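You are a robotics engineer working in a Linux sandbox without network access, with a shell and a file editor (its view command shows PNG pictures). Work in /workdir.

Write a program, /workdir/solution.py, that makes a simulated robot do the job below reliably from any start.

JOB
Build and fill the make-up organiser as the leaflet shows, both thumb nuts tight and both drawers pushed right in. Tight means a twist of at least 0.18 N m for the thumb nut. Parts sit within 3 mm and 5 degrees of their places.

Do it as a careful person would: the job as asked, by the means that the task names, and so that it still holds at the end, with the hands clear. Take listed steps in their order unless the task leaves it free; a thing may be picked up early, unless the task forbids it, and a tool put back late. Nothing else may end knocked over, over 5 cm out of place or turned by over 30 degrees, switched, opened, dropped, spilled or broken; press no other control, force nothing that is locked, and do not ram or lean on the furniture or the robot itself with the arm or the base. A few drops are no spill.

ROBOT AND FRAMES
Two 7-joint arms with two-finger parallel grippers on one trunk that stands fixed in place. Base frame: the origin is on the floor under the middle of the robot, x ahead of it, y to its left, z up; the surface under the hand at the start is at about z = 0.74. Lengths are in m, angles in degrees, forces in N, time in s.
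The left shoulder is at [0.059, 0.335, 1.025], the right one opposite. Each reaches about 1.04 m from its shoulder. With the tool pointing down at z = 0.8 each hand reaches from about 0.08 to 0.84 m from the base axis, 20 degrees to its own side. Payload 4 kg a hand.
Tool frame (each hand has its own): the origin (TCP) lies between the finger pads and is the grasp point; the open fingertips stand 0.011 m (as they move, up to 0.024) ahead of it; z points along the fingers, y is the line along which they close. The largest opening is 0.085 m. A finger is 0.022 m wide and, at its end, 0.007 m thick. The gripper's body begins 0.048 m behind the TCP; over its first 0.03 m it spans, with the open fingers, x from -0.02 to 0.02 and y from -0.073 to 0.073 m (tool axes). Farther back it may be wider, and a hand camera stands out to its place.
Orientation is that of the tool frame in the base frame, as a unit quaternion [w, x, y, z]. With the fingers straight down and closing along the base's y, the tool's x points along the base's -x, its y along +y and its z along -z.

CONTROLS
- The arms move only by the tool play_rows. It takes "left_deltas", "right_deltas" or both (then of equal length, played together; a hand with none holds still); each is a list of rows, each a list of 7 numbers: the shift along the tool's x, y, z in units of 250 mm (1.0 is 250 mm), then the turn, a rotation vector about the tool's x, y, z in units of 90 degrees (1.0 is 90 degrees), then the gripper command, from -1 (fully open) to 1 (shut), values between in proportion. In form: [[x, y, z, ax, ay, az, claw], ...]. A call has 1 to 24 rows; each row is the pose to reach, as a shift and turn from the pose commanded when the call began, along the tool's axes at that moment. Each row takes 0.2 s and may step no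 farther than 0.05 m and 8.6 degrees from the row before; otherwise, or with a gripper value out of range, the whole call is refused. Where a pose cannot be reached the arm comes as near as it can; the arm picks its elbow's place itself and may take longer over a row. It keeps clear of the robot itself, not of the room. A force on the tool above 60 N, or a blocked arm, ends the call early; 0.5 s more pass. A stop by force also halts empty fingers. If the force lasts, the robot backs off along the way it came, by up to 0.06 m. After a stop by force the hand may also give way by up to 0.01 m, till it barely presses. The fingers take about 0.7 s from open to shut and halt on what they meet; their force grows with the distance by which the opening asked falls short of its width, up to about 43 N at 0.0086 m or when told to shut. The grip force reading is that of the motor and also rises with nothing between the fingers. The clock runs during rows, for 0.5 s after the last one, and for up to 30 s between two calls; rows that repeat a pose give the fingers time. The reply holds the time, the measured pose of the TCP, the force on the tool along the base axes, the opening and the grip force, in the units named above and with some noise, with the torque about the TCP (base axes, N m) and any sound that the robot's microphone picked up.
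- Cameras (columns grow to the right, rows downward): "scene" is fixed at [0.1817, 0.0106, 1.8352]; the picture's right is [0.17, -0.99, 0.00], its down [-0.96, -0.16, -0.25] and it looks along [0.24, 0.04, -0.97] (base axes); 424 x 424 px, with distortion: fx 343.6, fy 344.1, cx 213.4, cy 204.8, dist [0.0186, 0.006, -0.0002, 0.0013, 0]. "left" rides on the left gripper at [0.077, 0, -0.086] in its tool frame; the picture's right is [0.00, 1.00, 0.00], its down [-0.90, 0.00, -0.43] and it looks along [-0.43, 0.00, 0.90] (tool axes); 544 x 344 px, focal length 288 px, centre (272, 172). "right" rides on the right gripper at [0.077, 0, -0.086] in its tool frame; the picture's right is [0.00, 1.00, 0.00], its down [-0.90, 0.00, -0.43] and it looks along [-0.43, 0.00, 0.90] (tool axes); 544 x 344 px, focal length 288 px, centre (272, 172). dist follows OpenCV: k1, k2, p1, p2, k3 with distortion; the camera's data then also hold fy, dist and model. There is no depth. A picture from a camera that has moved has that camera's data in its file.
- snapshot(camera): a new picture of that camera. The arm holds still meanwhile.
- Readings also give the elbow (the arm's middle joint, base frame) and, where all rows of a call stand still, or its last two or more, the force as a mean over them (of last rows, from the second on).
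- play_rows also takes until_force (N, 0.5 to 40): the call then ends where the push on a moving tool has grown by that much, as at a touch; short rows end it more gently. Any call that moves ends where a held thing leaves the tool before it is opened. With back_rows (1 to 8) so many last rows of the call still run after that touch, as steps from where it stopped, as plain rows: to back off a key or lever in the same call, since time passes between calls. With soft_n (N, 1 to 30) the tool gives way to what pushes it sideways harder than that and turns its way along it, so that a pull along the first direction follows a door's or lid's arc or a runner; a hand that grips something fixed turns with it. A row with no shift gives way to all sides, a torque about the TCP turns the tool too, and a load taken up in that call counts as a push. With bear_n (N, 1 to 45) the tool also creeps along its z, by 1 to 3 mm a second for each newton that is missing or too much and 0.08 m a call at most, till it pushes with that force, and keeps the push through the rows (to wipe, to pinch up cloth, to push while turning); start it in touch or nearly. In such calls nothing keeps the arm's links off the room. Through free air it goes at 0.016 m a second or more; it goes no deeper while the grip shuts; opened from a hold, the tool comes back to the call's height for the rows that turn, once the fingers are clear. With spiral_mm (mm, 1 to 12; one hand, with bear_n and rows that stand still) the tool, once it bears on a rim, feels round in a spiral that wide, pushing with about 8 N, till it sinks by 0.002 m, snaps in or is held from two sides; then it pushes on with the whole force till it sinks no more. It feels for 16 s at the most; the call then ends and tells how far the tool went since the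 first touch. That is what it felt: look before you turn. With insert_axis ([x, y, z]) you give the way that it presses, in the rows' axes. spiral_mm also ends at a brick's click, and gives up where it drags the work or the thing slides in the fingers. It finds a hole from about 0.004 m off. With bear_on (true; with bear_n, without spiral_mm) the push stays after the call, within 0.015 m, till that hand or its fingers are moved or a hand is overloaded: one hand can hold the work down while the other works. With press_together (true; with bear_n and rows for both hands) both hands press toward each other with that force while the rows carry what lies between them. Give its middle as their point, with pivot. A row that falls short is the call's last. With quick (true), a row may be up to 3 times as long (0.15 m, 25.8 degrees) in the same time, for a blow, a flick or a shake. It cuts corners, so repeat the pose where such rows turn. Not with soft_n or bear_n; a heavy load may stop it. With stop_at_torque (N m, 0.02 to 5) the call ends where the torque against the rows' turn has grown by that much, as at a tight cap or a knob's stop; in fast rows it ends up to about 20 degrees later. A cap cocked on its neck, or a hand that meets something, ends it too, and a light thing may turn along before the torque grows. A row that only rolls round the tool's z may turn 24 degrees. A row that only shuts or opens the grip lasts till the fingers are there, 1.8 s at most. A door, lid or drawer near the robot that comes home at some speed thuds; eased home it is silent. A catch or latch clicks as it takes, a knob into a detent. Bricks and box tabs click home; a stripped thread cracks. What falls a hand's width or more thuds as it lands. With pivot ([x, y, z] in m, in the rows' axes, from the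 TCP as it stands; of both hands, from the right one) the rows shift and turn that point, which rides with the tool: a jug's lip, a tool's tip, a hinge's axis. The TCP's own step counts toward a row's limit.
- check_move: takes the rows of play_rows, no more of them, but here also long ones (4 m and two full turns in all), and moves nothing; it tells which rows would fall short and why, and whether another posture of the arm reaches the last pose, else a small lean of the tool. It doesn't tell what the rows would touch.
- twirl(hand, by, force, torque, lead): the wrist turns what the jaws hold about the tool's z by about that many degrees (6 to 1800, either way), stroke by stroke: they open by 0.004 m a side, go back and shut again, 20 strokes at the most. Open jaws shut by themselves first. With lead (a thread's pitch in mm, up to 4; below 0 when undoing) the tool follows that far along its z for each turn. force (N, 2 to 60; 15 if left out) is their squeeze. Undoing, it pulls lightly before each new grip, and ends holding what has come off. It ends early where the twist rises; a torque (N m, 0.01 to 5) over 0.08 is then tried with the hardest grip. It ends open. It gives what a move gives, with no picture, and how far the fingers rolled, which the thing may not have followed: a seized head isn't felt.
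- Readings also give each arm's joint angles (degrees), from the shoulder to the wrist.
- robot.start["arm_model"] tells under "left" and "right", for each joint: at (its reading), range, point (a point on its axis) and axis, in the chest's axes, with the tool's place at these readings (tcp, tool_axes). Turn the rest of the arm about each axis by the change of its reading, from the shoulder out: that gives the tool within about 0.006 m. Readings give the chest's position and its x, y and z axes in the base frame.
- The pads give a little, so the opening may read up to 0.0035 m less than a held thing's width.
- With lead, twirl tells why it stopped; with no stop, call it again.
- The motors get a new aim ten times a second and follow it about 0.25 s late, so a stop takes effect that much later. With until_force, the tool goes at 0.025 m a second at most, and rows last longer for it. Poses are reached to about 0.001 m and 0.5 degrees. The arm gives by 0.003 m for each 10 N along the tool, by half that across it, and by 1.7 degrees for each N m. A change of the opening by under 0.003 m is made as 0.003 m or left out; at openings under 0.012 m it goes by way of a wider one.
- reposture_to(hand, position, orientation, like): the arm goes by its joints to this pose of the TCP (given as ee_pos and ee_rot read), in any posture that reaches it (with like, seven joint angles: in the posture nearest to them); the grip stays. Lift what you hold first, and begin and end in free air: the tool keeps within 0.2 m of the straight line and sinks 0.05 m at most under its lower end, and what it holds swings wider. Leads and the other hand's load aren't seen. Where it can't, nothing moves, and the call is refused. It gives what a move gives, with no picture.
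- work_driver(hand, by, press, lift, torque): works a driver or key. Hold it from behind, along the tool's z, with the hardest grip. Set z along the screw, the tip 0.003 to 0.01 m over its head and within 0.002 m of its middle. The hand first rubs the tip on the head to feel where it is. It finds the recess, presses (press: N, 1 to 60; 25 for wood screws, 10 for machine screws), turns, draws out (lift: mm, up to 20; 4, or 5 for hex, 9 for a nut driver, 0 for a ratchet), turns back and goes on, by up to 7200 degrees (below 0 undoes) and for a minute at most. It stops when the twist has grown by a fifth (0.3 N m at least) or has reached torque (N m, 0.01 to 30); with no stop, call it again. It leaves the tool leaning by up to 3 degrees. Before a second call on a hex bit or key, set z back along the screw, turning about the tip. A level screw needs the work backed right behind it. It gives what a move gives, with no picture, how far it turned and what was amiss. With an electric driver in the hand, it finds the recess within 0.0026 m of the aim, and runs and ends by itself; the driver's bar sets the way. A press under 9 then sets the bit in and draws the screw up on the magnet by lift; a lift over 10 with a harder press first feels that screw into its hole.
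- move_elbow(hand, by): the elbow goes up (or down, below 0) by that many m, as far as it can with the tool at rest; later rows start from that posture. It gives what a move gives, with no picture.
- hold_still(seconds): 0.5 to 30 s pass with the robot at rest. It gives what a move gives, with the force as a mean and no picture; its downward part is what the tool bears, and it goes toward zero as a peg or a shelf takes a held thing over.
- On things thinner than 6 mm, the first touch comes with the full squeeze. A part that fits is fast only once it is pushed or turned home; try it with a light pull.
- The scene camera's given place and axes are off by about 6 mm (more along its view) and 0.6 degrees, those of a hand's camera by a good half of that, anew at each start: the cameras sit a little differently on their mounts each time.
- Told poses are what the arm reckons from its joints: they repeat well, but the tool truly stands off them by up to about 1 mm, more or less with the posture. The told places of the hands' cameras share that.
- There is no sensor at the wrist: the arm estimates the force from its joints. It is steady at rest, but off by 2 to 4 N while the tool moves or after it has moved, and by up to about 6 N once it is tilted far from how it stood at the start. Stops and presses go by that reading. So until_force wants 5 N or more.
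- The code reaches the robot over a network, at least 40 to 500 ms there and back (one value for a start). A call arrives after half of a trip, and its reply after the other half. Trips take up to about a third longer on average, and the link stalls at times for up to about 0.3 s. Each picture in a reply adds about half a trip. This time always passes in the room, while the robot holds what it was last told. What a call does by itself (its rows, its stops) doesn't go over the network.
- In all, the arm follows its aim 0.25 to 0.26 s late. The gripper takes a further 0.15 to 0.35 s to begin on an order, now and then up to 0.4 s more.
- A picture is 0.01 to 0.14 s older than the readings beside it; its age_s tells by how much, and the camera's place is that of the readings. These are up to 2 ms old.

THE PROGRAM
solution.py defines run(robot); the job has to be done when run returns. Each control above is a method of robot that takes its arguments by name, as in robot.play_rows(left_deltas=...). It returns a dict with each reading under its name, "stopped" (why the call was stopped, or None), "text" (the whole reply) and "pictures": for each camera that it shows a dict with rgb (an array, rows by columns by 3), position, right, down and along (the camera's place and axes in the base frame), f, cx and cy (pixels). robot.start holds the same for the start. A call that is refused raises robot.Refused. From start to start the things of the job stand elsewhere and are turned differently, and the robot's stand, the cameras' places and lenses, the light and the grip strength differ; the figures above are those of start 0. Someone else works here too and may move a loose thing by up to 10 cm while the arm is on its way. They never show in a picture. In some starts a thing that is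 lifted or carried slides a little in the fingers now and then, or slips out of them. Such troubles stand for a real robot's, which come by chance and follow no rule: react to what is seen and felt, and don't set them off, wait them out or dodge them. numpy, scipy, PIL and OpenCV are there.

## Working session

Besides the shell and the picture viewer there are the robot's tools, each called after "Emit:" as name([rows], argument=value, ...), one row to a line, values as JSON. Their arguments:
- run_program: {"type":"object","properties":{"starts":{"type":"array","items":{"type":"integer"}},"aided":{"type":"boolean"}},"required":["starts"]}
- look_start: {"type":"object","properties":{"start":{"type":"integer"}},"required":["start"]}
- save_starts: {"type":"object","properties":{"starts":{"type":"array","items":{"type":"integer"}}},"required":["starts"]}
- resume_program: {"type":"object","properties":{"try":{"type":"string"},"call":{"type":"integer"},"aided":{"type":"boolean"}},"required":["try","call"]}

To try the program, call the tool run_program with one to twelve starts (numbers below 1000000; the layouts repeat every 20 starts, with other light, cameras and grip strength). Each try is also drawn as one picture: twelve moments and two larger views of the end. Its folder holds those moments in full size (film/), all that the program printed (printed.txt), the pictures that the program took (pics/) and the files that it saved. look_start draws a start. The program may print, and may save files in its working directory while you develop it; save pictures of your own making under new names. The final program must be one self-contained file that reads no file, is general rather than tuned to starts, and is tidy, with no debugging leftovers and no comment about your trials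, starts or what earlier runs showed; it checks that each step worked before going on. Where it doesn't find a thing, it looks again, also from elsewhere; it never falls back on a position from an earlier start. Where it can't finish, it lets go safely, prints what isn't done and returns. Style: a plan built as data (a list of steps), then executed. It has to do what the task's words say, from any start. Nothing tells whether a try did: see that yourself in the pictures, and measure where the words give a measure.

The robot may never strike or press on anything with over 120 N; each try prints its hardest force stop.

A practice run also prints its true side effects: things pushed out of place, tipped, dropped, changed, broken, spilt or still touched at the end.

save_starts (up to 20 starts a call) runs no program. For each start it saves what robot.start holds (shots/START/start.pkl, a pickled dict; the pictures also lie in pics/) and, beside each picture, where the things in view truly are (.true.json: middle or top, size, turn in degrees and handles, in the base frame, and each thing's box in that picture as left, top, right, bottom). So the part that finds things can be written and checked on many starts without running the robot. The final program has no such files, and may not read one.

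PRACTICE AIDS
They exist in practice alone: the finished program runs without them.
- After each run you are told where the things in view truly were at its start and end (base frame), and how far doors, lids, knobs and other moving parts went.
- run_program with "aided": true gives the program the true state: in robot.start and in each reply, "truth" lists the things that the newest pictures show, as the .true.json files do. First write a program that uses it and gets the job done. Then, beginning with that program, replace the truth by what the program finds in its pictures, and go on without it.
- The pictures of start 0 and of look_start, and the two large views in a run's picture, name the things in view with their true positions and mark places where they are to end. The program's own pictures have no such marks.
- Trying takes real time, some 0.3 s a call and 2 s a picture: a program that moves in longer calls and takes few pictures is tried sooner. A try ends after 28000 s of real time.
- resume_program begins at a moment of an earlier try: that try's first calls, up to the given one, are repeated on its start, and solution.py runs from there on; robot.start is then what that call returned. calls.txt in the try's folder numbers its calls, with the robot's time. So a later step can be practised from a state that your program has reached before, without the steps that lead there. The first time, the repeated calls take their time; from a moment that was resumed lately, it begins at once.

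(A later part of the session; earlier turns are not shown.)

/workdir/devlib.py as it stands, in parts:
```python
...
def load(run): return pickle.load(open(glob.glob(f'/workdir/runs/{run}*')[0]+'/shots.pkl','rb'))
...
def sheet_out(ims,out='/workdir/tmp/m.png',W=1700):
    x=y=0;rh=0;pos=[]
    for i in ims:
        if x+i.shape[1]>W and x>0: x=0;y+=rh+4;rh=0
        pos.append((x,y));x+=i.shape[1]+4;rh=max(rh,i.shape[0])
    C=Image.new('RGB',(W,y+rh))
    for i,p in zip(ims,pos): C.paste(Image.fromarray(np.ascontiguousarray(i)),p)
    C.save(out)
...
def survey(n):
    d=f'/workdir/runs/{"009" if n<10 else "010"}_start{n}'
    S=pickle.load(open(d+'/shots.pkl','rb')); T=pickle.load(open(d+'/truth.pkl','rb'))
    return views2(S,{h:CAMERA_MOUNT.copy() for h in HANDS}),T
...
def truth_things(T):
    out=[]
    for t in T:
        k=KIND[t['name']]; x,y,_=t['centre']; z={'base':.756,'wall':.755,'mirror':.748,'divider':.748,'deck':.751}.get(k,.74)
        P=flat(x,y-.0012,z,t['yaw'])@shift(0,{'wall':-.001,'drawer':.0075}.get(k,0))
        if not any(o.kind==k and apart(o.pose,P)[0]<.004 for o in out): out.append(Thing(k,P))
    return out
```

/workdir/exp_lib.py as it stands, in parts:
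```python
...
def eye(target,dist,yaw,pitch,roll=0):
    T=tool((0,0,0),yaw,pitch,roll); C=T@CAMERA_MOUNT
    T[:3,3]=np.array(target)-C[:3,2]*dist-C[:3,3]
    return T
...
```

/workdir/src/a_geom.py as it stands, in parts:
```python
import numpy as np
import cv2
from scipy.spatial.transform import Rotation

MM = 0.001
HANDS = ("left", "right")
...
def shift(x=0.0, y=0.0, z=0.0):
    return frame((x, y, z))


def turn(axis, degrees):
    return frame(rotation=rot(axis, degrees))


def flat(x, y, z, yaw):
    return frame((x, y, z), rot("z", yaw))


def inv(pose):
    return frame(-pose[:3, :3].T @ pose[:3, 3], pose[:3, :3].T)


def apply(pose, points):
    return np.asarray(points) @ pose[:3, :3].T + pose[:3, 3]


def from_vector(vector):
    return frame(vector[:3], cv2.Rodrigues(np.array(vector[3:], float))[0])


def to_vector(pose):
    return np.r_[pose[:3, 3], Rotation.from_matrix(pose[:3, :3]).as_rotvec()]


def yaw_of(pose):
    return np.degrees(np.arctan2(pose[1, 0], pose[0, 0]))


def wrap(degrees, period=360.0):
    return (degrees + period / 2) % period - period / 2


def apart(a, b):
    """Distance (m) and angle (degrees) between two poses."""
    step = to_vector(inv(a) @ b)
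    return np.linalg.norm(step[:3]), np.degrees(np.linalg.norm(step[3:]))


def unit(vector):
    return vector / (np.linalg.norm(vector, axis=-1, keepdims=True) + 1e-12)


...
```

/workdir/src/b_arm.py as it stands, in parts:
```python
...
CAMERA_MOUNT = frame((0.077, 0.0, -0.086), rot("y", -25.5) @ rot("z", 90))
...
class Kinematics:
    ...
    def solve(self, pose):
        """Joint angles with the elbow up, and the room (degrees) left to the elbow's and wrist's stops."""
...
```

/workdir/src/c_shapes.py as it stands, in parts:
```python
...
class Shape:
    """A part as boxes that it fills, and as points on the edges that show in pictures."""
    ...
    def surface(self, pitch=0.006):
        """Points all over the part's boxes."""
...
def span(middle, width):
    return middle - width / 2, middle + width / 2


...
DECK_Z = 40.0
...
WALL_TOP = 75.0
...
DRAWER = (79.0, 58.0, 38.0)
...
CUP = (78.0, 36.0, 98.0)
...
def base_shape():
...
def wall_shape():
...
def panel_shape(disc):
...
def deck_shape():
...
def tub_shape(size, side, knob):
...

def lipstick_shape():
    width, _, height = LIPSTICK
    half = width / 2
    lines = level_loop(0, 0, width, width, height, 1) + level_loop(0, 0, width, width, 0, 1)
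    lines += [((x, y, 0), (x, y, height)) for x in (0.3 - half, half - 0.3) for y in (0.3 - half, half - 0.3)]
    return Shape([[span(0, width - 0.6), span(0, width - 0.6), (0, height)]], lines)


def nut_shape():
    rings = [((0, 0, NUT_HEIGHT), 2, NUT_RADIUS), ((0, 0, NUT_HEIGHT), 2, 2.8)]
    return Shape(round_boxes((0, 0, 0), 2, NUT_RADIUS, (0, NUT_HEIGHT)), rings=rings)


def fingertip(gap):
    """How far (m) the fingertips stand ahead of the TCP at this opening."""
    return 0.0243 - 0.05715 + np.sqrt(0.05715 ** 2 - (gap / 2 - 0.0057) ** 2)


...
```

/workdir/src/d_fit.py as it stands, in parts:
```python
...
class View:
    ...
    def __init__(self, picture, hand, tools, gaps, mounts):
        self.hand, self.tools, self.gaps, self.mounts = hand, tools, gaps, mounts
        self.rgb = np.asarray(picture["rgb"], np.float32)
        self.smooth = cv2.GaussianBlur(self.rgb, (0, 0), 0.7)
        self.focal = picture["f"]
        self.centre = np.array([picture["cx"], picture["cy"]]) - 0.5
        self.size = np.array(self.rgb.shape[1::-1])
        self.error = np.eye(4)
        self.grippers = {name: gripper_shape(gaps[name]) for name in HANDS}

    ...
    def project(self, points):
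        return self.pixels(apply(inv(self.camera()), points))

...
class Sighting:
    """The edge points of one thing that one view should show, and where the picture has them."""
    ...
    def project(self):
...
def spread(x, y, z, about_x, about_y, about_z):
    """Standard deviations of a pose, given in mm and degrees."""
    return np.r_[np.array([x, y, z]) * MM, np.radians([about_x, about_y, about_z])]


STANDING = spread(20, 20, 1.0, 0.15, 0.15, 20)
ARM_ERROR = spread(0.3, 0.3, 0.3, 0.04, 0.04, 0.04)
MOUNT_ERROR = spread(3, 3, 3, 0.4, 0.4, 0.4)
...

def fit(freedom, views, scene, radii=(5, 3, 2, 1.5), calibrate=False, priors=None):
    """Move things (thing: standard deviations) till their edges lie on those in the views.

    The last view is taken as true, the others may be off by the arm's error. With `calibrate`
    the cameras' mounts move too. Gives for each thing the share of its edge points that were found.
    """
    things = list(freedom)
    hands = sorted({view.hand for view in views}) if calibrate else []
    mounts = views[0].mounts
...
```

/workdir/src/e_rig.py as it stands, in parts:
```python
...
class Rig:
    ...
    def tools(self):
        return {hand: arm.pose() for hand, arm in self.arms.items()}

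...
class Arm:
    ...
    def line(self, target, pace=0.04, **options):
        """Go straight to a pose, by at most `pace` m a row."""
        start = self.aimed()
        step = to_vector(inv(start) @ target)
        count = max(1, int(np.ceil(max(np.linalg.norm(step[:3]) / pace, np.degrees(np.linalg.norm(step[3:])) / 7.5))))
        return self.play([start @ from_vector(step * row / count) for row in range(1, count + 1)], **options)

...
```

View /workdir/tmp/m.png

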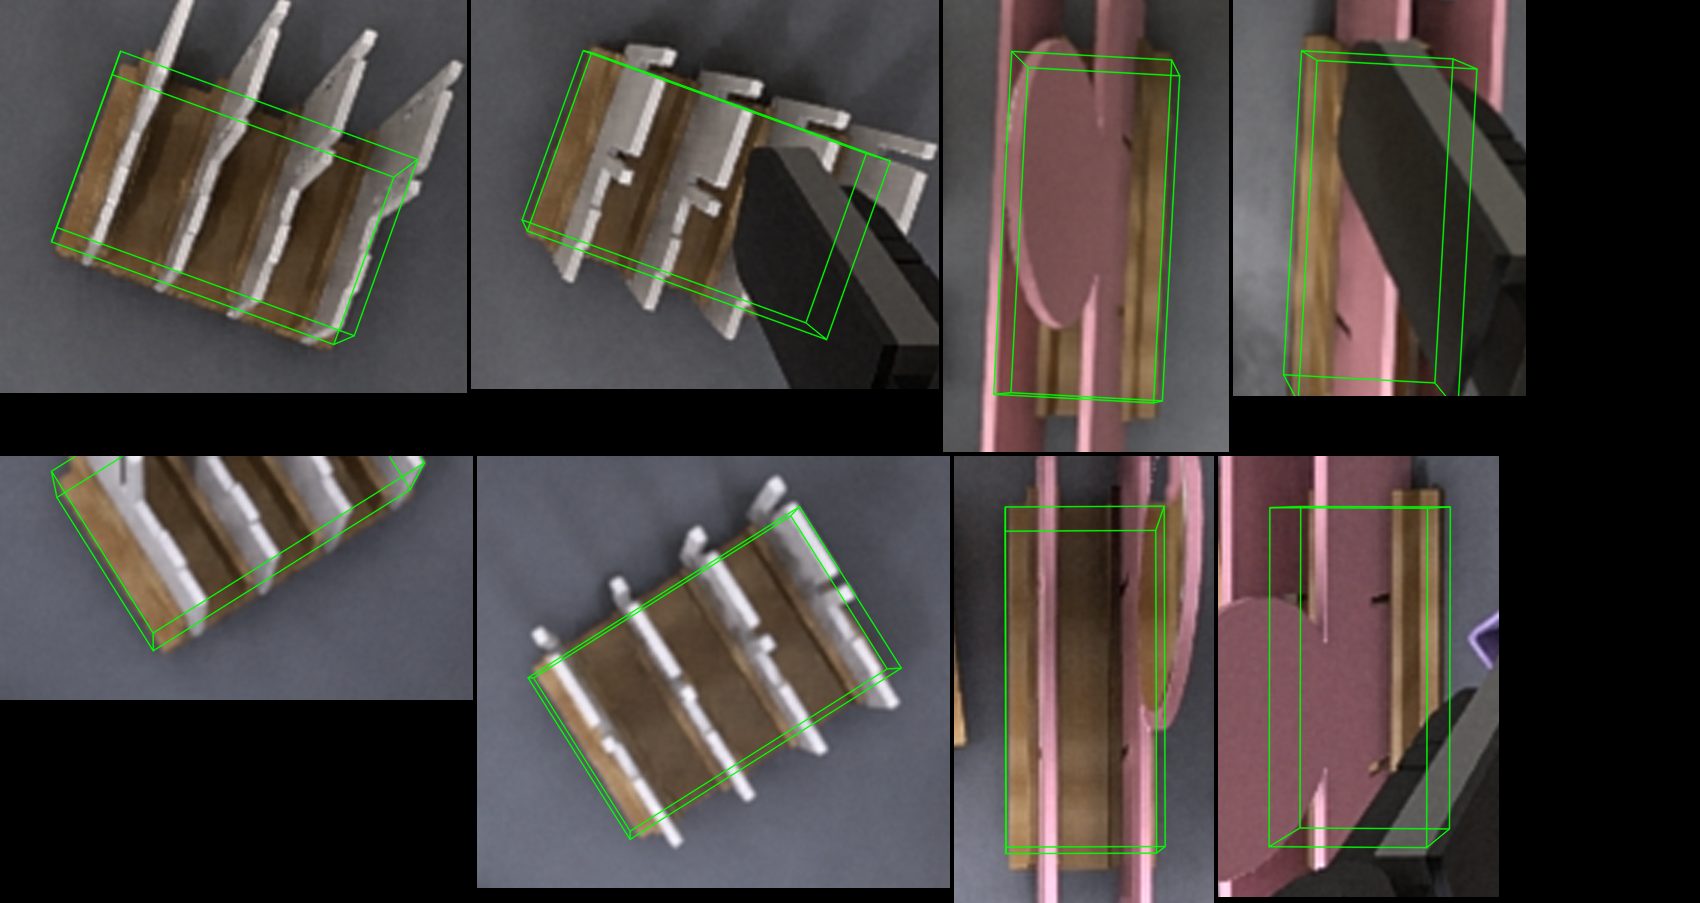

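```bash
cd /workdir && python - <<'EOF'
s=open('src/c_shapes.py').read()
old=s[s.index("def fingertip(gap):"):]
new='''def rack_shape(axis, size, slots):
    """A plate with a pair of rails for each sheet that stands across `axis`."""
    boxes = [[span(0, size[0]), span(0, size[1]), (0, 8)]]
    for place in slots:
        for side in (-1, 1):
            boxes.append([span(0, size[0]), span(0, size[1]), (8, 25)])
            boxes[-1][axis] = span(place + side * 6, 5)
    return Shape(boxes)


def leaflet_shape():
    """The board, with the prop behind it in steps."""
    boxes = [[(-211, 211), (y, y + 43), (0.53 * y, 325 - 1.34 * y)] for y in (0, 43, 86, 129)]
    corners = [(-210, 0, 320), (-210, 0, 0), (210, 0, 0), (210, 0, 320)]
    return Shape(boxes, list(zip(corners, corners[1:])))


def fingertip(gap):
    """How far (m) the fingertips stand ahead of the TCP at this opening."""
    return 0.0243 - 0.05715 + np.sqrt(0.05715 ** 2 - (gap / 2 - 0.0057) ** 2)


@lru_cache(None)
def gripper_shape(millimetres):
    half, tip = millimetres / 2, fingertip(millimetres * MM) / MM
    boxes = [[(-20, 20), (-40, 40), (-80, -48)], [(-40, 40), (-45, 45), (-220, -78)],
             [(40, 92), (-48, 48), (-125, -92)]]
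    for side in (-1, 1):
        for x, y, z in (((-11, 11), (half, half + 7.5), (tip - 38, tip)),
                        ((-8, 8), (half + 7, half + 14), (tip - 38, tip - 7)),
                        ((-14, 14), (half + 1, half + 25), (tip - 60, tip - 37)),
                        ((-20, 20), (max(half - 16, 3), half + 16), (-75, tip - 40)),
                        ((-14, 14), (half + 20, half / 2 + 53), (-80, tip - 47))):
            boxes.append([x, sorted((side * y[0], side * y[1])), z])
    return Shape(boxes)


RACKED_WALLS, RACKED_PANELS = (-63.0, -21.0, 21.0, 63.0), (22.0, -22.0)
SHAPES = {"base": base_shape(), "wall": wall_shape(), "mirror": panel_shape(True), "divider": panel_shape(False),
          "deck": deck_shape(), "nut": nut_shape(), "drawer": tub_shape(DRAWER, 2.5, True),
          "cup": tub_shape(CUP, 2.5, False), "lipstick": lipstick_shape(), "leaflet": leaflet_shape(),
          "wall rack": rack_shape(0, (168, 112), RACKED_WALLS), "panel rack": rack_shape(1, (202, 82), RACKED_PANELS),
          "deck rest": Shape([[(-120, 120), (-16, 16), (0, 11)]])}
COLOUR_OF = {"base": "pine", "wall": "white", "mirror": "pink", "divider": "pink", "deck": "cherry", "nut": "gold",
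             "drawer": "green", "cup": "purple", "leaflet": "white", "wall rack": "oak", "panel rack": "oak"}


class Thing:
    """A part and its pose: in the robot's base frame, or in the frame of the hand or thing that holds it."""

    def __init__(self, kind, pose, colour=None, holder=None):
        self.kind, self.pose, self.holder = kind, pose, holder
        self.colour = colour or COLOUR_OF.get(kind)
        self.shape = SHAPES[kind]

    def placed(self, tools=None):
        if self.holder is None:
            return self.pose
        return (tools[self.holder] if self.holder in HANDS else self.holder.placed(tools)) @ self.pose

    def pivot(self):
        """The frame, in the holder's axes, in which the pose may be off: at the TCP, else at the thing."""
        return np.eye(4) if self.holder in HANDS else shift(*self.pose[:3, 3])
'''
s=s.replace(old,new)
open('src/c_shapes.py','w').write(s)

s=open('src/a_geom.py').read()
s=s.replace("import numpy as np\nimport cv2\n","from functools import lru_cache\n\nimport cv2\nimport numpy as np\n")
open('src/a_geom.py','w').write(s)

s=open('src/d_fit.py').read()
s=s.replace("gripper_shape(gaps[name]) for","gripper_shape(round(gaps[name] / MM)) for")
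old=s[s.index("def fit(freedom"):]
new='''def fit(freedom, views, scene, radii=(5, 3, 2, 1.5), calibrate=False, priors=None, riders=()):
    """Move things (thing: standard deviations) till their edges lie on those in the views.

    The edges of `riders` count for the things that hold them. The last view is taken as true, the
    others may be off by the arm's error. With `calibrate` the cameras' mounts move too. Gives for
    each thing the share of its edge points that were found.
    """
    things = list(freedom)
    watched = things + [rider for rider in riders if rider not in freedom]
    hands = sorted({view.hand for view in views}) if calibrate else []
    mounts = views[0].mounts
    for view in views:
        view.error = np.eye(4)
    loose = views if calibrate else views[:-1]
    blocks = things + loose + hands
    pivots = {thing: thing.pivot() for thing in things}
    origins = {thing: (priors or {}).get(thing, thing.pose) for thing in things}
    stiffness = np.concatenate([freedom[thing] for thing in things] + [ARM_ERROR] * len(loose)
                               + [MOUNT_ERROR] * len(hands)) ** -2.0
    for radius in radii:
        sightings = [Sighting(thing, view, scene) for thing in watched for view in views]
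        sightings = [sighting for sighting in sightings if len(sighting.points)]
        for sighting in sightings:
            sighting.search(radius)
        for scale in radius * np.array([1.0, 0.6, 0.4, 0.3]):
            errors = [inv(pivots[thing]) @ thing.pose @ inv(origins[thing]) @ pivots[thing] for thing in things]
            errors += [view.error for view in loose] + [inv(CAMERA_MOUNT) @ mounts[hand] for hand in hands]
            normal = np.diag(stiffness)
            pull = -stiffness * np.concatenate([to_vector(error) for error in errors])
            for sighting in sightings:
                thing, view, misses = sighting.thing, sighting.view, sighting.misses()
                columns = {}
                for mover in (thing, thing.holder):
                    if mover in freedom:
                        pivot = mover.placed(view.tools) @ inv(mover.pose) @ pivots[mover]
                        columns[blocks.index(mover)] = sighting.slopes(inv(view.camera(thing)) @ pivot)
                if view in loose and thing.holder != view.hand:
                    columns[blocks.index(view)] = -sighting.slopes(inv(mounts[view.hand]))
                if calibrate:
                    columns[blocks.index(view.hand)] = -sighting.slopes(np.eye(4))
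                weights = sighting.strength / (1 + (misses / scale) ** 2) ** 2
                weights /= 0.3 ** 2 + 0.12 ** 2 * np.bincount(sighting.groups, weights)[sighting.groups]
                slopes = np.hstack(list(columns.values()))
                index = np.concatenate([np.arange(6 * block, 6 * block + 6) for block in columns])
                normal[np.ix_(index, index)] += slopes.T @ (slopes * weights[:, None])
                pull[index] += slopes.T @ (weights * misses)
            for block, step in zip(blocks, np.linalg.solve(normal, pull).reshape(-1, 6)):
                if isinstance(block, Thing):
                    block.pose = pivots[block] @ from_vector(step) @ inv(pivots[block]) @ block.pose
                elif isinstance(block, View):
                    block.error = block.error @ from_vector(step)
                else:
                    mounts[block] = mounts[block] @ from_vector(step)
    shares = {}
    for thing in things:
        own = [s for s in sightings if s.thing is thing or s.thing.holder is thing and s.thing not in freedom]
        hits = np.concatenate([(np.abs(s.misses()) < 1.0) & (s.strength > 0) for s in own] + [np.zeros(0)])
        shares[thing] = hits.sum() / max(len(hits), 15)
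    return shares
'''
s=s.replace(old,new)
open('src/d_fit.py','w').write(s)
EOF
cat > src/f_find.py <<'EOF'


# ---------------------------------------------------------------- finding parts on the table

TABLE = 0.74

# Ranges of hue (degrees), saturation and brightness, all against the table's grey.
COLOURS = {"pine": ((55, 75), (0.11, 0.40), (1.0, 9)), "oak": ((52, 72), (0.14, 0.42), (0.35, 1.7)),
           "cherry": ((41, 57), (0.12, 0.38), (0.7, 9)), "pink": ((5, 43), (0.07, 0.32), (0.5, 9)),
           "green": ((140, 215), (0.04, 0.4), (0.3, 9)), "purple": ((262, 318), (0.06, 0.5), (0.2, 9)),
           "gold": ((60, 95), (0.15, 0.8), (0.3, 9)), "red": ((15, 37), (0.30, 2), (0.5, 9)),
           "orange": ((43, 60), (0.28, 0.8), (0.6, 9)), "white": ((-20, 380), (-1, 0.11), (1.3, 9)),
           "black": ((-20, 380), (-1, 0.2), (-1, 0.55))}
GOLD_END = 0.030


def within(values, limits, softness):
    return np.clip(np.minimum(values - limits[0], limits[1] - values) / softness + 0.5, 0, 1)


def silhouette(view, pose, shape, mask):
    """Clear the mask where a shape stands in the view."""
    for box in shape.boxes:
        local = apply(inv(view.camera()) @ pose, np.stack(np.meshgrid(*box), -1).reshape(-1, 3))
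        if (local[:, 2] > 0).any():
            local[:, 2] = np.maximum(local[:, 2], 0.01)
            cv2.fillConvexPoly(mask, cv2.convexHull(np.round(view.pixels(local)).astype(np.int32)), 0)


class Evidence:
    """What a view tells about things that aren't known yet: colours and edges where nothing known stands."""

    def __init__(self, view, known):
        self.view = view
        self.open = np.ones(view.rgb.shape[:2], np.uint8)
        for hand in HANDS:
            silhouette(view, view.tools[hand], view.grippers[hand], self.open)
        for thing in known:
            silhouette(view, thing.placed(view.tools), thing.shape, self.open)
        self.open = cv2.erode(self.open, np.ones((5, 5)), borderValue=0)
        pixels = view.smooth[::4, ::4].reshape(-1, 3) + 1
        level = pixels.mean(1)
        greys = pixels[(np.abs(pixels / level[:, None] - 1).max(1) < 0.2) & (level > 50) & (level < 170)]
        red, green, blue = np.moveaxis(view.smooth / (np.median(greys, 0) if len(greys) else 95.0), 2, 0)
        across, up = red - green, (red + green - 2 * blue) / np.sqrt(3)
        self.hue = np.degrees(np.arctan2(up, across)) % 360
        self.saturation = np.hypot(across, up) / (red + green + blue + 0.1)
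        self.brightness = np.maximum(np.maximum(red, green), blue)
        tone = np.sqrt(view.smooth + 15)
        along_x, along_y = (cv2.Sobel(tone, cv2.CV_32F, *order) / 8 for order in ((1, 0), (0, 1)))
        self.tensor = cv2.GaussianBlur(np.dstack([(along_x ** 2).sum(2), (along_x * along_y).sum(2),
                                                  (along_y ** 2).sum(2)]), (0, 0), 1.0)

    def likeness(self, colour):
        hue, saturation, brightness = COLOURS[colour]
        return (within(self.hue, hue, 6) * within(self.saturation, saturation, 0.04)
                * within(self.brightness, brightness, 0.2) * self.open).astype(np.float32)


def paints(thing, count, random):
    """Points on a thing, and the colour of each."""
    points = thing.shape.surface(0.004)
    if thing.kind == "wall":
        points = points[points[:, 2] > np.where(points[:, 1] < -0.002, DECK_Z - 1, WALL_TOP - 1) * MM]
    if thing.kind == "leaflet":
        points = points[(points[:, 1] == 0) & (points[:, 2] < 0.2)]
    points = points[random.choice(len(points), count)]
    gold = (thing.kind == "lipstick") & (points[:, 2] < GOLD_END)
    gold |= (thing.kind == "drawer") & (points[:, 1] < -DRAWER[1] / 2 * MM)
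    return points, np.where(gold, "gold", thing.colour)


class Template:
    """A thing and its riders at rest on the table: coloured points, edge points and a ring around them."""

    def __init__(self, thing, riders, rest, random):
        family = [(thing, rest)] + [(rider, rest @ rider.pose) for rider in riders]
        painted = [paints(member, 64 // len(family), random) if member.colour else (np.zeros((0, 3)), [])
                   for member, _ in family]
        self.points = np.vstack([apply(pose, points) for (_, pose), (points, _) in zip(family, painted)])
        self.colours = np.concatenate([colours for _, colours in painted])
        edges = np.vstack([np.c_[apply(pose, member.shape.points), member.shape.tangents @ pose[:3, :3].T]
                           for member, pose in family])
        edges = edges[random.choice(len(edges), 80)]
        self.edges, self.tangents = edges[:, :3], edges[:, 3:]
        corners = np.vstack([apply(pose, member.shape.surface(0.02)) for member, pose in family])
        low, high = corners.min(0) - 0.012, corners.max(0) + 0.012
        self.reach = np.linalg.norm(high[:2] - low[:2]) / 2
        self.ring = np.array([(*(low + (high - low) * share)[:2], 0) for t in np.arange(6) / 6
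                              for share in ((t, 0, 0), (1, t, 0), (1 - t, 1, 0), (0, 1 - t, 0))])

    def rate(self, places, layers, edges):
        """How well the template fits at each place (x, y, yaw in radians)."""
        cosine, sine = np.cos(places[:, 2:]), np.sin(places[:, 2:])

        def seen(points, view):
            x, y, z = points.T
            world = np.dstack([places[:, :1] + cosine * x - sine * y, places[:, 1:2] + sine * x + cosine * y,
                               np.broadcast_to(TABLE + z, (len(places), len(z)))])
            return view.project(world)

        def read(image, pixels):
            return cv2.remap(image, pixels.astype(np.float32), None, cv2.INTER_LINEAR)

        sums, weights = np.zeros((3, len(places))), np.zeros((3, len(places)))
        for evidence, likeness in layers:
            view, known = evidence.view, evidence.open.astype(np.float32)
            inner, ring = seen(self.points, view), seen(self.ring, view)
            for colour, image in likeness.items():
                sums[0] += read(image, inner[:, self.colours == colour]).sum(1) / len(self.points)
            sums[1] += np.max([read(image, ring) for image in likeness.values()], 0).mean(1)
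            weights[0] += read(known, inner).mean(1)
            weights[1] += read(known, ring).mean(1)
            if edges:
                at = seen(self.edges, view)
                dx, dy = np.moveaxis(unit(seen(self.edges + 0.001 * self.tangents, view) - at), 2, 0)
                xx, xy, yy = np.moveaxis(read(evidence.tensor, at), 2, 0)
                across = xx * dy * dy - 2 * xy * dx * dy + yy * dx * dx
                counted = read(known, at)
                sums[2] += (np.maximum(2 * across - xx - yy, 0) / (xx + yy + 0.03) * counted).mean(1)
                weights[2] += counted.mean(1)
        colour, spill, edge = sums / (weights + [[0.4], [0.05], [0.4]])
        return (colour - spill) * (0.2 + edge if edges else 1)

    def guesses(self, layers, count, random):
        """Places at which some point of the template lies on a pixel of its colour."""
        places = []
        for evidence, likeness in layers:
            camera = evidence.view.camera()
            for colour, image in likeness.items():
                blobs = (image > 0.4).astype(np.uint8)
                _, labels, sizes, _ = cv2.connectedComponentsWithStats(blobs)
                rows, columns = np.nonzero(blobs & (sizes[labels, 4] > 8))
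                if not len(rows):
                    continue
                chance = sizes[labels[rows, columns], 4] ** -0.6
                drawn = random.choice(len(rows), count // len(layers) // len(likeness), p=chance / chance.sum())
                rays = np.c_[(np.c_[columns, rows][drawn] - evidence.view.centre) / evidence.view.focal, np.ones(len(drawn))]
                rays = rays @ camera[:3, :3].T
                x, y, z = random.choice(self.points[self.colours == colour], len(drawn)).T
                hits = camera[:3, 3] + rays * ((TABLE + z - camera[2, 3]) / np.minimum(rays[:, 2], -0.05))[:, None]
                yaw = random.uniform(-np.pi, np.pi, len(drawn))
                places.append(np.c_[hits[:, 0] - np.cos(yaw) * x + np.sin(yaw) * y,
                                    hits[:, 1] - np.sin(yaw) * x - np.cos(yaw) * y, yaw])
        return np.vstack(places + [np.zeros((0, 3))])

    def search(self, evidences, allowed, random):
        """The likeliest places with their ratings, found by scattering ever less around the best so far."""
        layers = [(evidence, {colour: evidence.likeness(colour) for colour in sorted(set(self.colours))})
                  for evidence in evidences]
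        places = self.guesses(layers, 6000, random)
        places = places[allowed(places[:, :2])]
        if not len(places):
            return []
        scale = np.array([1, 1, 1 / self.reach])
        for stage, scatter in enumerate((0.014, 0.010, 0.007, 0.005, 0.004, 0.003, 0.002, 0.0015, 0.001, 0)):
            ratings, best = self.rate(places, layers, stage > 2), []
            while len(best) < 16 and ratings.max() > -1:
                best.append((ratings.max(), places[ratings.argmax()]))
                away = places - best[-1][1]
                away[:, 2] = wrap(away[:, 2], 2 * np.pi)
                ratings[np.linalg.norm(away / scale, axis=1) < 0.004 + 0.2 * self.reach] = -1
            places = np.array([place for _, place in best])
            places = np.vstack([places, places + (0, 0, np.pi), np.repeat(places, 30, 0)
                                + random.normal(0, scatter, (30 * len(places), 3)) * scale * min(self.reach / 0.05, 1.5)])
        return best


def locate(thing, riders, rests, views, known, allowed):
    """Put a thing where the views show it best. Gives how sure that is: colour rating and share of edges."""
    random = np.random.default_rng(0)
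    evidences = [Evidence(view, known) for view in views]
    options = []
    for rest in rests:
        template = Template(thing, riders, rest, random)
        options += [(rating, flat(x, y, TABLE, np.degrees(yaw)) @ rest)
                    for rating, (x, y, yaw) in template.search(evidences, allowed, random)]
    options.sort(key=lambda option: -option[0])
    results = [(0.0, 0.0, thing.pose)]
    for rating, pose in options[:5]:
        if rating > 0.6 * options[0][0] > 0:
            thing.holder, thing.pose = None, pose
            share = fit({thing: STANDING}, views, known + [thing] + riders, (4, 2.5, 1.5), riders=riders)[thing]
            results.append((rating, share, thing.pose))
    rating, share, thing.pose = max(results, key=lambda result: result[0] * result[1] ** 3)
    return rating, share
EOF
cat > t13.py <<'EOF'
from devlib import *
def lifted(z): return shift(0,0,z*MM)
def survey_world(V,truth=None,verbose=True):
    known=[]; out=[]
    allowed=lambda p:(p[:,0]>.15)&(p[:,0]<.98)&(np.abs(p[:,1])<.85)
    def one(kind,rest,riders=(),colour=None):
        t=Thing(kind,np.eye(4),colour); rs=[Thing(k,p,holder=t) for k,p in riders]
        t0=time.time(); r,s=locate(t,rs,[rest],V,known,allowed); known.extend([t]+rs)
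        out.append((t,rs,r,s,time.time()-t0)); return t
    b=one('base',lifted(16)); d=one('deck',lifted(11))
    fit({b:spread(20,20,.3,.1,.1,20),d:spread(20,20,.3,.1,.1,20)},V,known,radii=(6,4,2.5,1.5),calibrate=True)
    one('leaflet',turn('x',-28))
    one('panel rack',lifted(0),[(k,shift(0,y*MM,.008)) for k,y in zip(('mirror','divider'),RACKED_PANELS)])
    one('wall rack',lifted(0),[('wall',shift(x*MM,.0025,.015)) for x in RACKED_WALLS])
    for k,c in (('cup',None),('cup',None),('drawer',None),('drawer',None),('lipstick','red'),('lipstick','orange'),('lipstick','black'),('nut',None),('nut',None)): one(k,lifted(0),colour=c)
    return known,out
if __name__=='__main__':
  for n in map(int,sys.argv[1:]):
    V,T=survey(n); th=truth_things(T); known,out=survey_world(V); line=[]
    for t,rs,r,s,dt in out:
        u=rs[0] if rs else t; c=[o for o in th if o.kind==u.kind]; e=''
        if c:
            o=min(c,key=lambda o:apart(o.pose,u.placed())[0]); per={'lipstick':90,'cup':180,'deck':180,'nut':1}.get(u.kind,360)
            de,an=apart(o.pose,u.placed())[0]*1000,wrap(yaw_of(o.pose)-yaw_of(u.placed()),per)
            if de>4 or abs(an)>3: e='!%d/%d'%(de,an)
        line.append('%s %d/%d%s'%(t.kind[:2],r*100,s*100,e))
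    print(n,' '.join(line),'%.0fs'%sum(o[4] for o in out),flush=True)
    pickle.dump([(t.kind,t.colour,t.placed()) for t in known],open(f'tmp/world{n}.pkl','wb'))
EOF
python t13.py 0 7 4
```

```text
0 ba 0/0!911/-73 de 0/0!816/87 le 0/0 pa 0/0!853/174 wa 0/0!1021/-92 cu 0/0!1001/-26 cu 0/0!1001/-26 dr 0/0!876/-179 dr 0/0!876/-179 li 0/0!876/13 li 0/0!876/13 li 0/0!876/13 nu 0/0!826/0 nu 0/0!826/0 3s
7 ba 0/0!904/89 de 0/0!819/-77 le 0/0 pa 0/0!904/177 wa 0/0!958/-109 cu 0/0!997/81 cu 0/0!997/81 dr 0/0!843/85 dr 0/0!843/85 li 0/0!888/38 li 0/0!888/38 li 0/0!888/38 nu 0/0!1019/0 nu 0/0!1019/0 3s
4 ba 0/0!929/-80 de 0/0!839/-87 le 0/0 pa 0/0!867/-175 wa 0/0!1075/-77 cu 0/0!901/-31 cu 0/0!901/-31 dr 0/0!922/-85 dr 0/0!922/-85 li 0/0!793/-24 li 0/0!793/-24 li 0/0!793/-24 nu 0/0!868/0 nu 0/0!868/0 3s
```

```bash
cd /workdir && python - <<'EOF'
s=open('src/f_find.py').read()
old=s[s.index("def silhouette("):s.index("class Evidence")]
new='''def silhouette(view, pose, shape, mask, near=0.02):
    """Clear the mask where a shape stands in the view."""
    for box in shape.boxes:
        local = apply(inv(view.camera()) @ pose, np.stack(np.meshgrid(*box), -1).reshape(-1, 3))
        ahead, behind = local[local[:, 2] > near], local[local[:, 2] <= near]
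        cuts = [a + (b - a) * (a[2] - near) / (a[2] - b[2]) for a in ahead for b in behind]
        if len(ahead):
            corners = np.round(view.pixels(np.vstack([ahead] + cuts))).astype(np.int32)
            cv2.fillConvexPoly(mask, cv2.convexHull(corners), 0)


'''
s=s.replace(old,new); open('src/f_find.py','w').write(s)
EOF
python t13.py 0 7 4
```

```text
0 ba 60/82!6/0 de 53/87!6/0 le 48/94 pa 27/93!6/0 wa 28/86 cu 49/96 cu 38/91 dr 72/92 dr 63/90!4/1 li 21/93!4/0 li 20/89!4/0 li 11/53!696/16 nu 67/99!4/0 nu 68/99!74/0 18s
7 ba 72/97 de 67/99 le 26/58 pa 17/93 wa 39/94 cu 41/89 cu 46/86 dr 66/90 dr 66/73 li 21/98 li 29/91 li 17/44!158/-29 nu 69/99!121/0 nu 22/53!1065/0 18s
4 ba 71/98 de 62/99 le 32/57 pa 27/94 wa 51/96 cu 46/89 cu 42/90!4/0 dr 72/89 dr 38/88!14/0 li 28/92 li 32/94 li 10/28!1079/-1 nu 70/100 nu 71/100!207/0 17s
```

```bash
cd /workdir && cat > t14.py <<'EOF'
from devlib import *
MO=pickle.load(open('tmp/mounts20.pkl','rb'))
def wire(im,v,t,col=(0,255,0)):
    P=t.placed(v.tools)
    for a,b in t.shape.lines:
        p=v.project(apply(P,np.array([a,b])*MM))
        if np.abs(p).max()<5000: cv2.line(im,tuple(np.round(p[0]*16).astype(int).tolist()),tuple(np.round(p[1]*16).astype(int).tolist()),col,1,cv2.LINE_AA,4)
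    if t.kind=='nut': cv2.circle(im,tuple(np.round(v.project(P[:3,3])).astype(int).tolist()),12,col,1)
if __name__=='__main__':
  ims=[]
  for a in sys.argv[1:]:
    n,idx=a.split(':'); n=int(n)
    V,T=survey(n); W=[Thing(k,p,c) for k,c,p in pickle.load(open(f'tmp/world{n}.pkl','rb'))]
    for h in HANDS: V[0].mounts[h]=MO[n][h]
    for i in idx:
        v=V[int(i)]; im=v.rgb.astype(np.uint8).copy()
        for t in W:
            if t.kind in('leaflet','lipstick','nut','drawer','cup'): wire(im,v,t,(0,255,255) if t.colour=='black' else (0,255,0))
        ims.append(im)
        e=Evidence(v,[]); ims.append((np.dstack([e.likeness('gold'),e.likeness('white'),e.likeness('black')])*255).astype(np.uint8))
  sheet_out(ims,W=2200)
EOF
python t14.py 7:4567 4:2456
```

```text
(no output)
```

View /workdir/tmp/m.png

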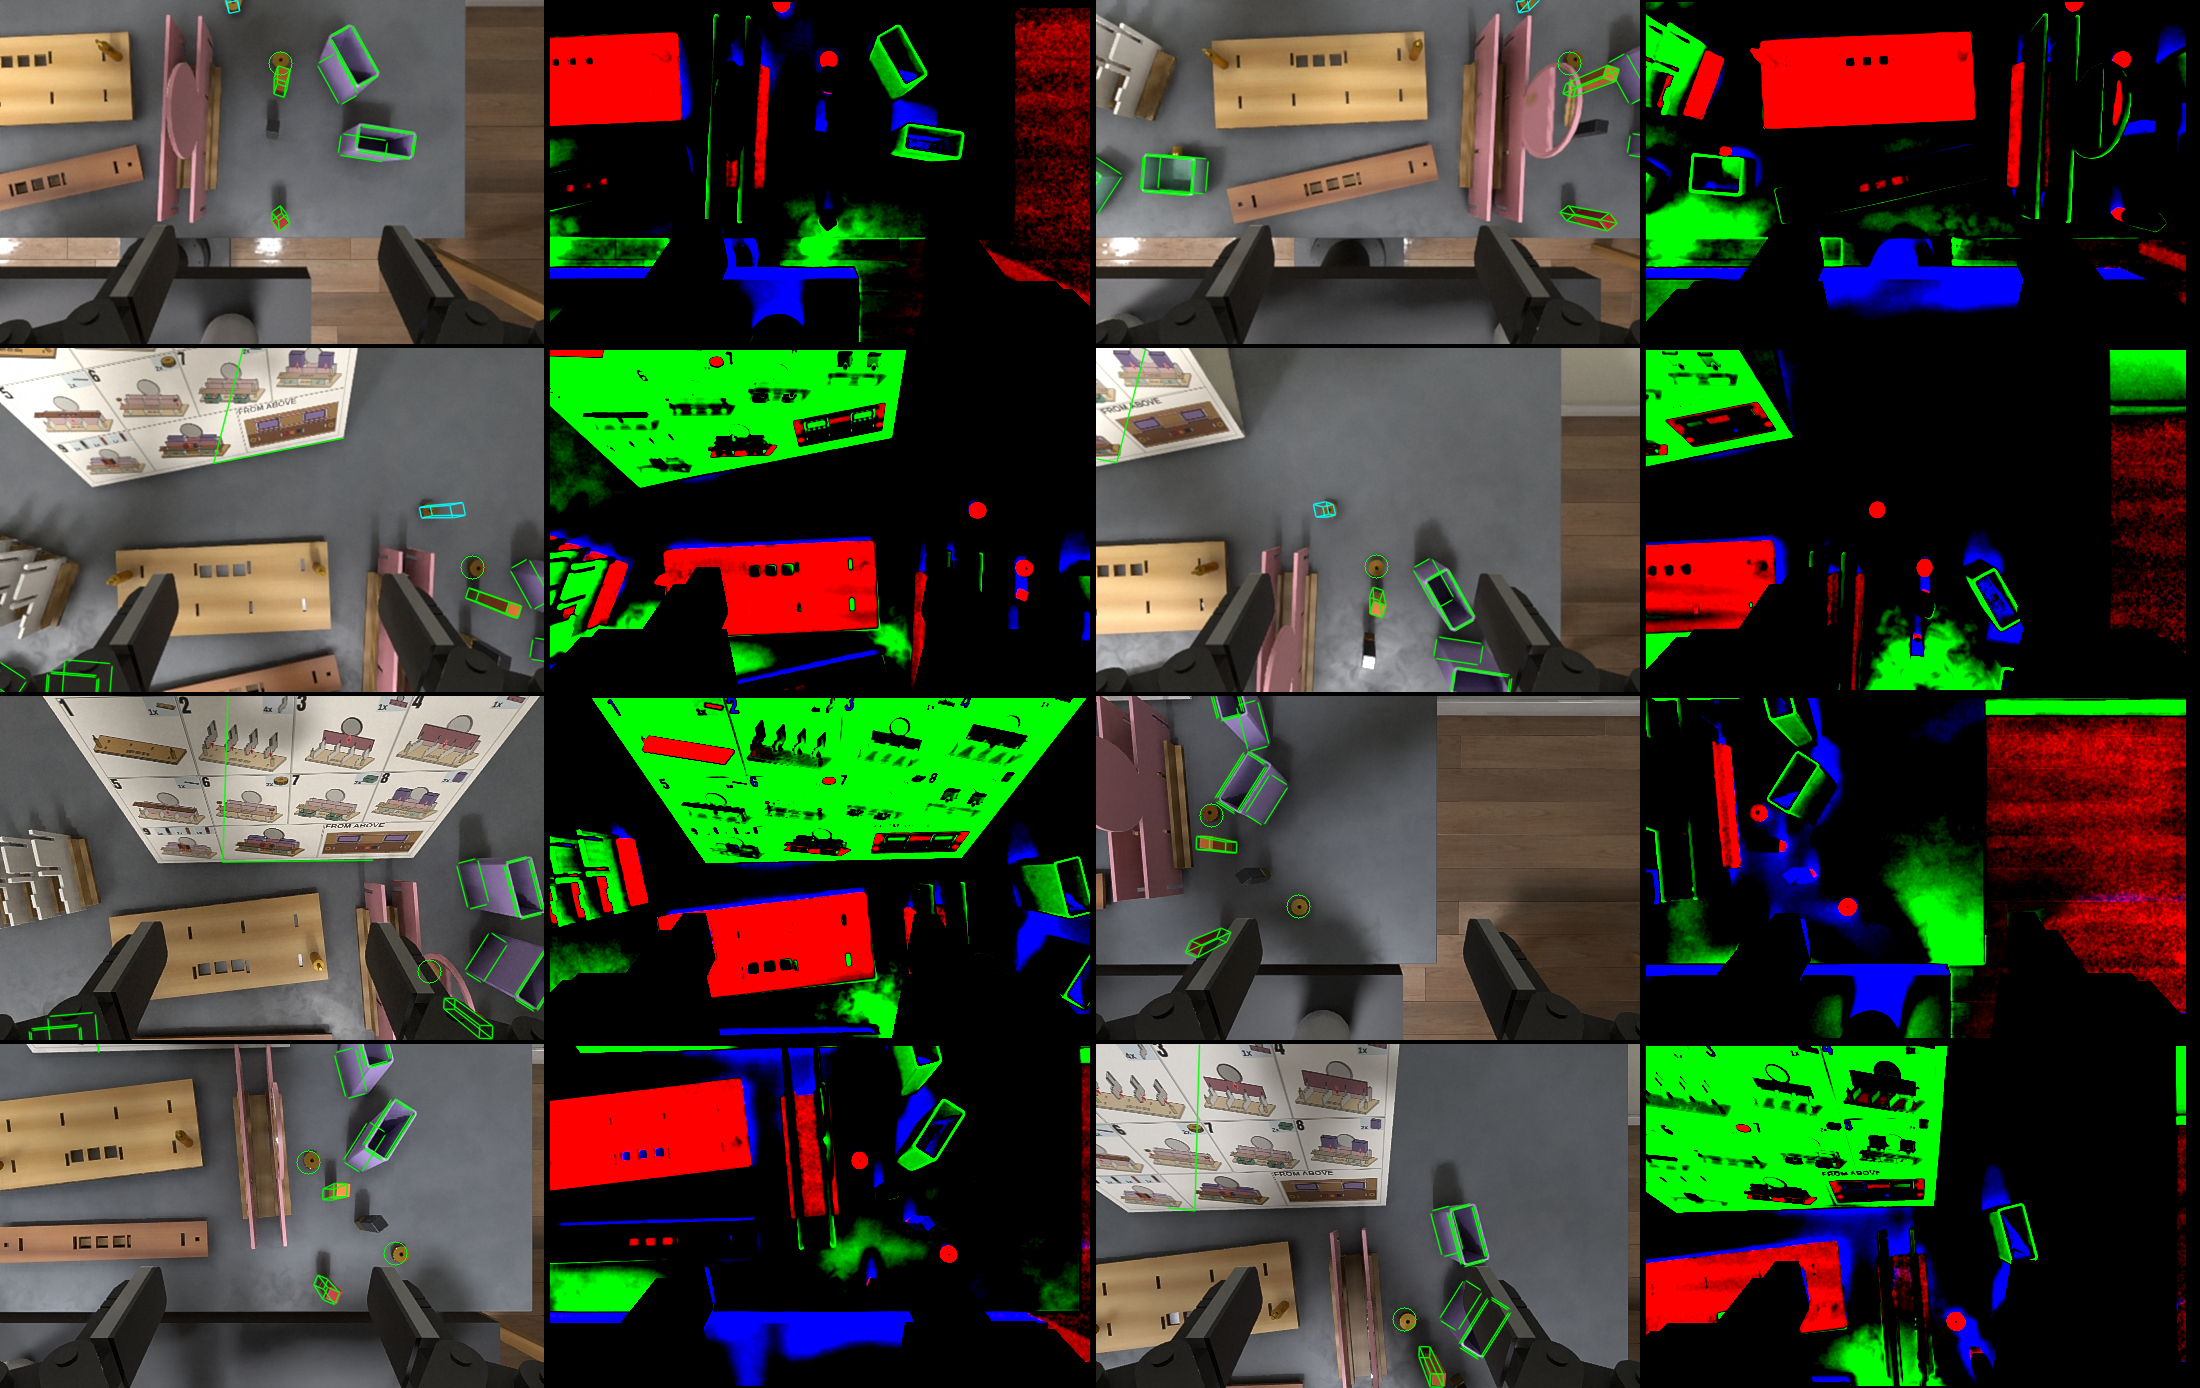

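```bash
cd /workdir && python - <<'EOF'
s=open('src/f_find.py').read()
s=s.replace('''        low, high = corners.min(0) - 0.012, corners.max(0) + 0.012
''','''        self.low, self.high = corners.min(0), corners.max(0)
        low, high = self.low - 0.012, self.high + 0.012
''')
s=s.replace('''        sums, weights = np.zeros((3''','''        def beside(view):
            x, y, z = (view.camera()[:3, 3] - np.c_[places[:, :2], np.full(len(places), TABLE)]).T[:, :, None]
            ray = np.dstack([cosine * x + sine * y, cosine * y - sine * x]) - self.ring[:, :2] + 1e-9
            first, second = ((side[:2] - self.ring[:, :2]) / ray for side in (self.low, self.high))
            enter, leave = np.minimum(first, second).max(2), np.maximum(first, second).min(2)
            return (leave < np.maximum(enter, 0)) | (enter > self.high[2] / z)

        sums, weights = np.zeros((3''')
s=s.replace('''            inner, ring = seen(self.points, view), seen(self.ring, view)
''','''            inner, ring = seen(self.points, view), np.where(beside(view)[..., None], seen(self.ring, view), -9)
''')
s=s.replace('''        hue, saturation, brightness = COLOURS[colour]
        return (within(self.hue, hue, 6) * within(self.saturation, saturation, 0.04)
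                * within(self.brightness, brightness, 0.2) * self.open).astype(np.float32)''','''        hue, saturation, brightness = COLOURS[colour]
        around = cv2.morphologyEx(self.brightness, cv2.MORPH_CLOSE, np.ones((31, 31))) if colour == "black" else 1
        return (within(self.hue, hue, 6) * within(self.saturation, saturation, 0.04)
                * within(self.brightness / around, brightness, 0.2) * self.open).astype(np.float32)''')
s=s.replace('"black": ((-20, 380), (-1, 0.2), (-1, 0.55))','"black": ((-20, 380), (-1, 0.2), (-1, 0.72))')
open('src/f_find.py','w').write(s)
s=open('t13.py').read()
s=s.replace("('lipstick','red'),('lipstick','orange'),('lipstick','black'),('nut',None),('nut',None)","('lipstick','red'),('lipstick','orange'),('nut',None),('nut',None),('lipstick','black')").replace("de>4 or","de>8 or")
open('t13.py','w').write(s)
EOF
(python t13.py 0 1 2 3 4 5 6 7 8 9 > tmp/a.txt & python t13.py 10 11 12 13 14 15 16 17 18 19 > tmp/b.txt; wait; cat tmp/a.txt tmp/b.txt)
```

```text
0 ba 60/81 de 53/88 le 66/94 pa 44/86 wa 42/86 cu 68/95 cu 64/91 dr 74/91 dr 71/90 li 28/92 li 28/90 nu 67/100 nu 67/100!74/0 li 21/38!649/20 26s
1 ba 70/93 de 70/96 le 51/99 pa 39/94 wa 50/93 cu 61/97 cu 57/97 dr 73/86 dr 72/83 li 38/94 li 40/93 nu 68/99 nu 51/100!97/0 li 25/96 26s
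2 ba 66/94 de 63/98 le 36/69 pa 38/87 wa 21/44!251/101 cu 63/100 cu 60/93 dr 75/89 dr 73/88 li 27/92 li 28/89 nu 68/100!48/0 nu 67/100 li 20/30!214/2 25s
3 ba 69/89 de 65/96 le 40/46 pa 31/89 wa 48/95 cu 65/94 cu 58/74 dr 72/87 dr 65/60!3/179 li 24/89!2/5 li 32/90!2/3 nu 53/95!301/0 nu 48/98 li 16/24!211/6 21s
4 ba 72/98 de 61/99 le 34/53 pa 41/94 wa 52/96 cu 63/92 cu 66/89 dr 78/88 dr 49/90 li 35/92 li 41/94 nu 71/100 nu 71/100!207/0 li 24/94 22s
5 ba 62/96 de 64/99 le 46/100 pa 42/91 wa 36/96 cu 65/97 cu 61/95 dr 79/72 dr 69/79 li 38/96 li 34/95 nu 74/99 nu 69/97 li 39/94 23s
6 ba 62/90 de 50/89 le 24/100 pa 39/89 wa 42/90 cu 66/91 cu 61/91 dr 63/84 dr 61/79 li 39/97 li 35/87 nu 65/100 nu 65/100!58/0 li 27/88 26s
7 ba 74/97 de 67/99 le 37/37 pa 35/93 wa 25/42!549/144 cu 57/89 cu 64/86 dr 71/90 dr 77/80 li 29/95 li 40/91 nu 71/100 nu 69/99!121/0 li 21/45!453/-23 26s
8 ba 68/97 de 59/97 le 52/95 pa 37/77 wa 49/96 cu 60/91 cu 44/95 dr 73/86 dr 66/74 li 34/97 li 32/89 nu 69/99!192/0 nu 70/95 li 14/35!39/15 25s
9 ba 68/95 de 63/96 le 34/47 pa 40/94 wa 50/94 cu 63/91 cu 62/83 dr 74/82 dr 76/77 li 45/94 li 34/90 nu 70/99 nu 68/99 li 17/23!472/9 23s
10 ba 67/94 de 70/98 le 60/95 pa 36/91 wa 45/96 cu 71/94 cu 59/84 dr 76/81 dr 60/64!3/-179 li 33/95 li 31/95 nu 71/100 nu 73/99!58/0 li 30/85 24s
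11 ba 67/94 de 58/100 le 36/42 pa 39/92 wa 53/95 cu 68/99 cu 56/90 dr 63/96 dr 76/85 li 35/97 li 28/97 nu 73/100 nu 70/100!149/0 li 36/95 27s
12 ba 71/96 de 62/99 le 42/56 pa 40/87 wa 33/91 cu 69/81 cu 70/82 dr 67/86 dr 73/69 li 34/93 li 34/93 nu 64/99!84/0 nu 53/100 li 22/50!474/20 23s
13 ba 62/87 de 67/96 le 38/47 pa 40/88 wa 28/42!461/-174 cu 64/93 cu 66/86 dr 64/87 dr 75/79 li 28/94 li 36/89 nu 70/100 nu 70/100 li 16/39!105/-10 29s
14 ba 60/78 de 57/85 le 39/65 pa 39/88 wa 25/96 cu 61/98 cu 69/89 dr 75/73 dr 64/65 li 39/95 li 39/92 nu 64/98 nu 60/100!165/0 li 25/58!465/-15 23s
15 ba 65/98 de 64/99 le 46/64 pa 30/80 wa 44/93 cu 57/91 cu 32/100 dr 83/89 dr 81/81 li 25/95!2/3 li 38/95 nu 72/100 nu 54/100 li 18/48!681/-16 23s
16 ba 75/97 de 62/99 le 32/43 pa 39/82 wa 52/94 cu 65/97 cu 63/92 dr 69/84 dr 71/79 li 42/95 li 34/89 nu 67/100 nu 67/100!94/0 li 33/95 24s
17 ba 72/92 de 57/97 le 37/53 pa 35/88 wa 24/33!266/-74 cu 52/100 cu 63/93 dr 77/78 dr 64/68!1/-179 li 35/87 li 34/79 nu 66/100 nu 55/100!145/0 li 18/48!247/11 23s
18 ba 71/94 de 56/99 le 36/47 pa 35/82 wa 47/89 cu 54/88!11/0 cu 10/84 dr 74/87 dr 71/62 li 32/94 li 35/91 nu 66/100 nu 63/89 li 13/54!758/-40 21s
19 ba 66/93 de 60/96 le 37/60 pa 41/91 wa 42/92 cu 60/92 cu 67/92 dr 74/76 dr 63/78 li 38/91 li 36/90 nu 71/100!250/0 nu 65/100 li 19/28!148/-23 22s
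```

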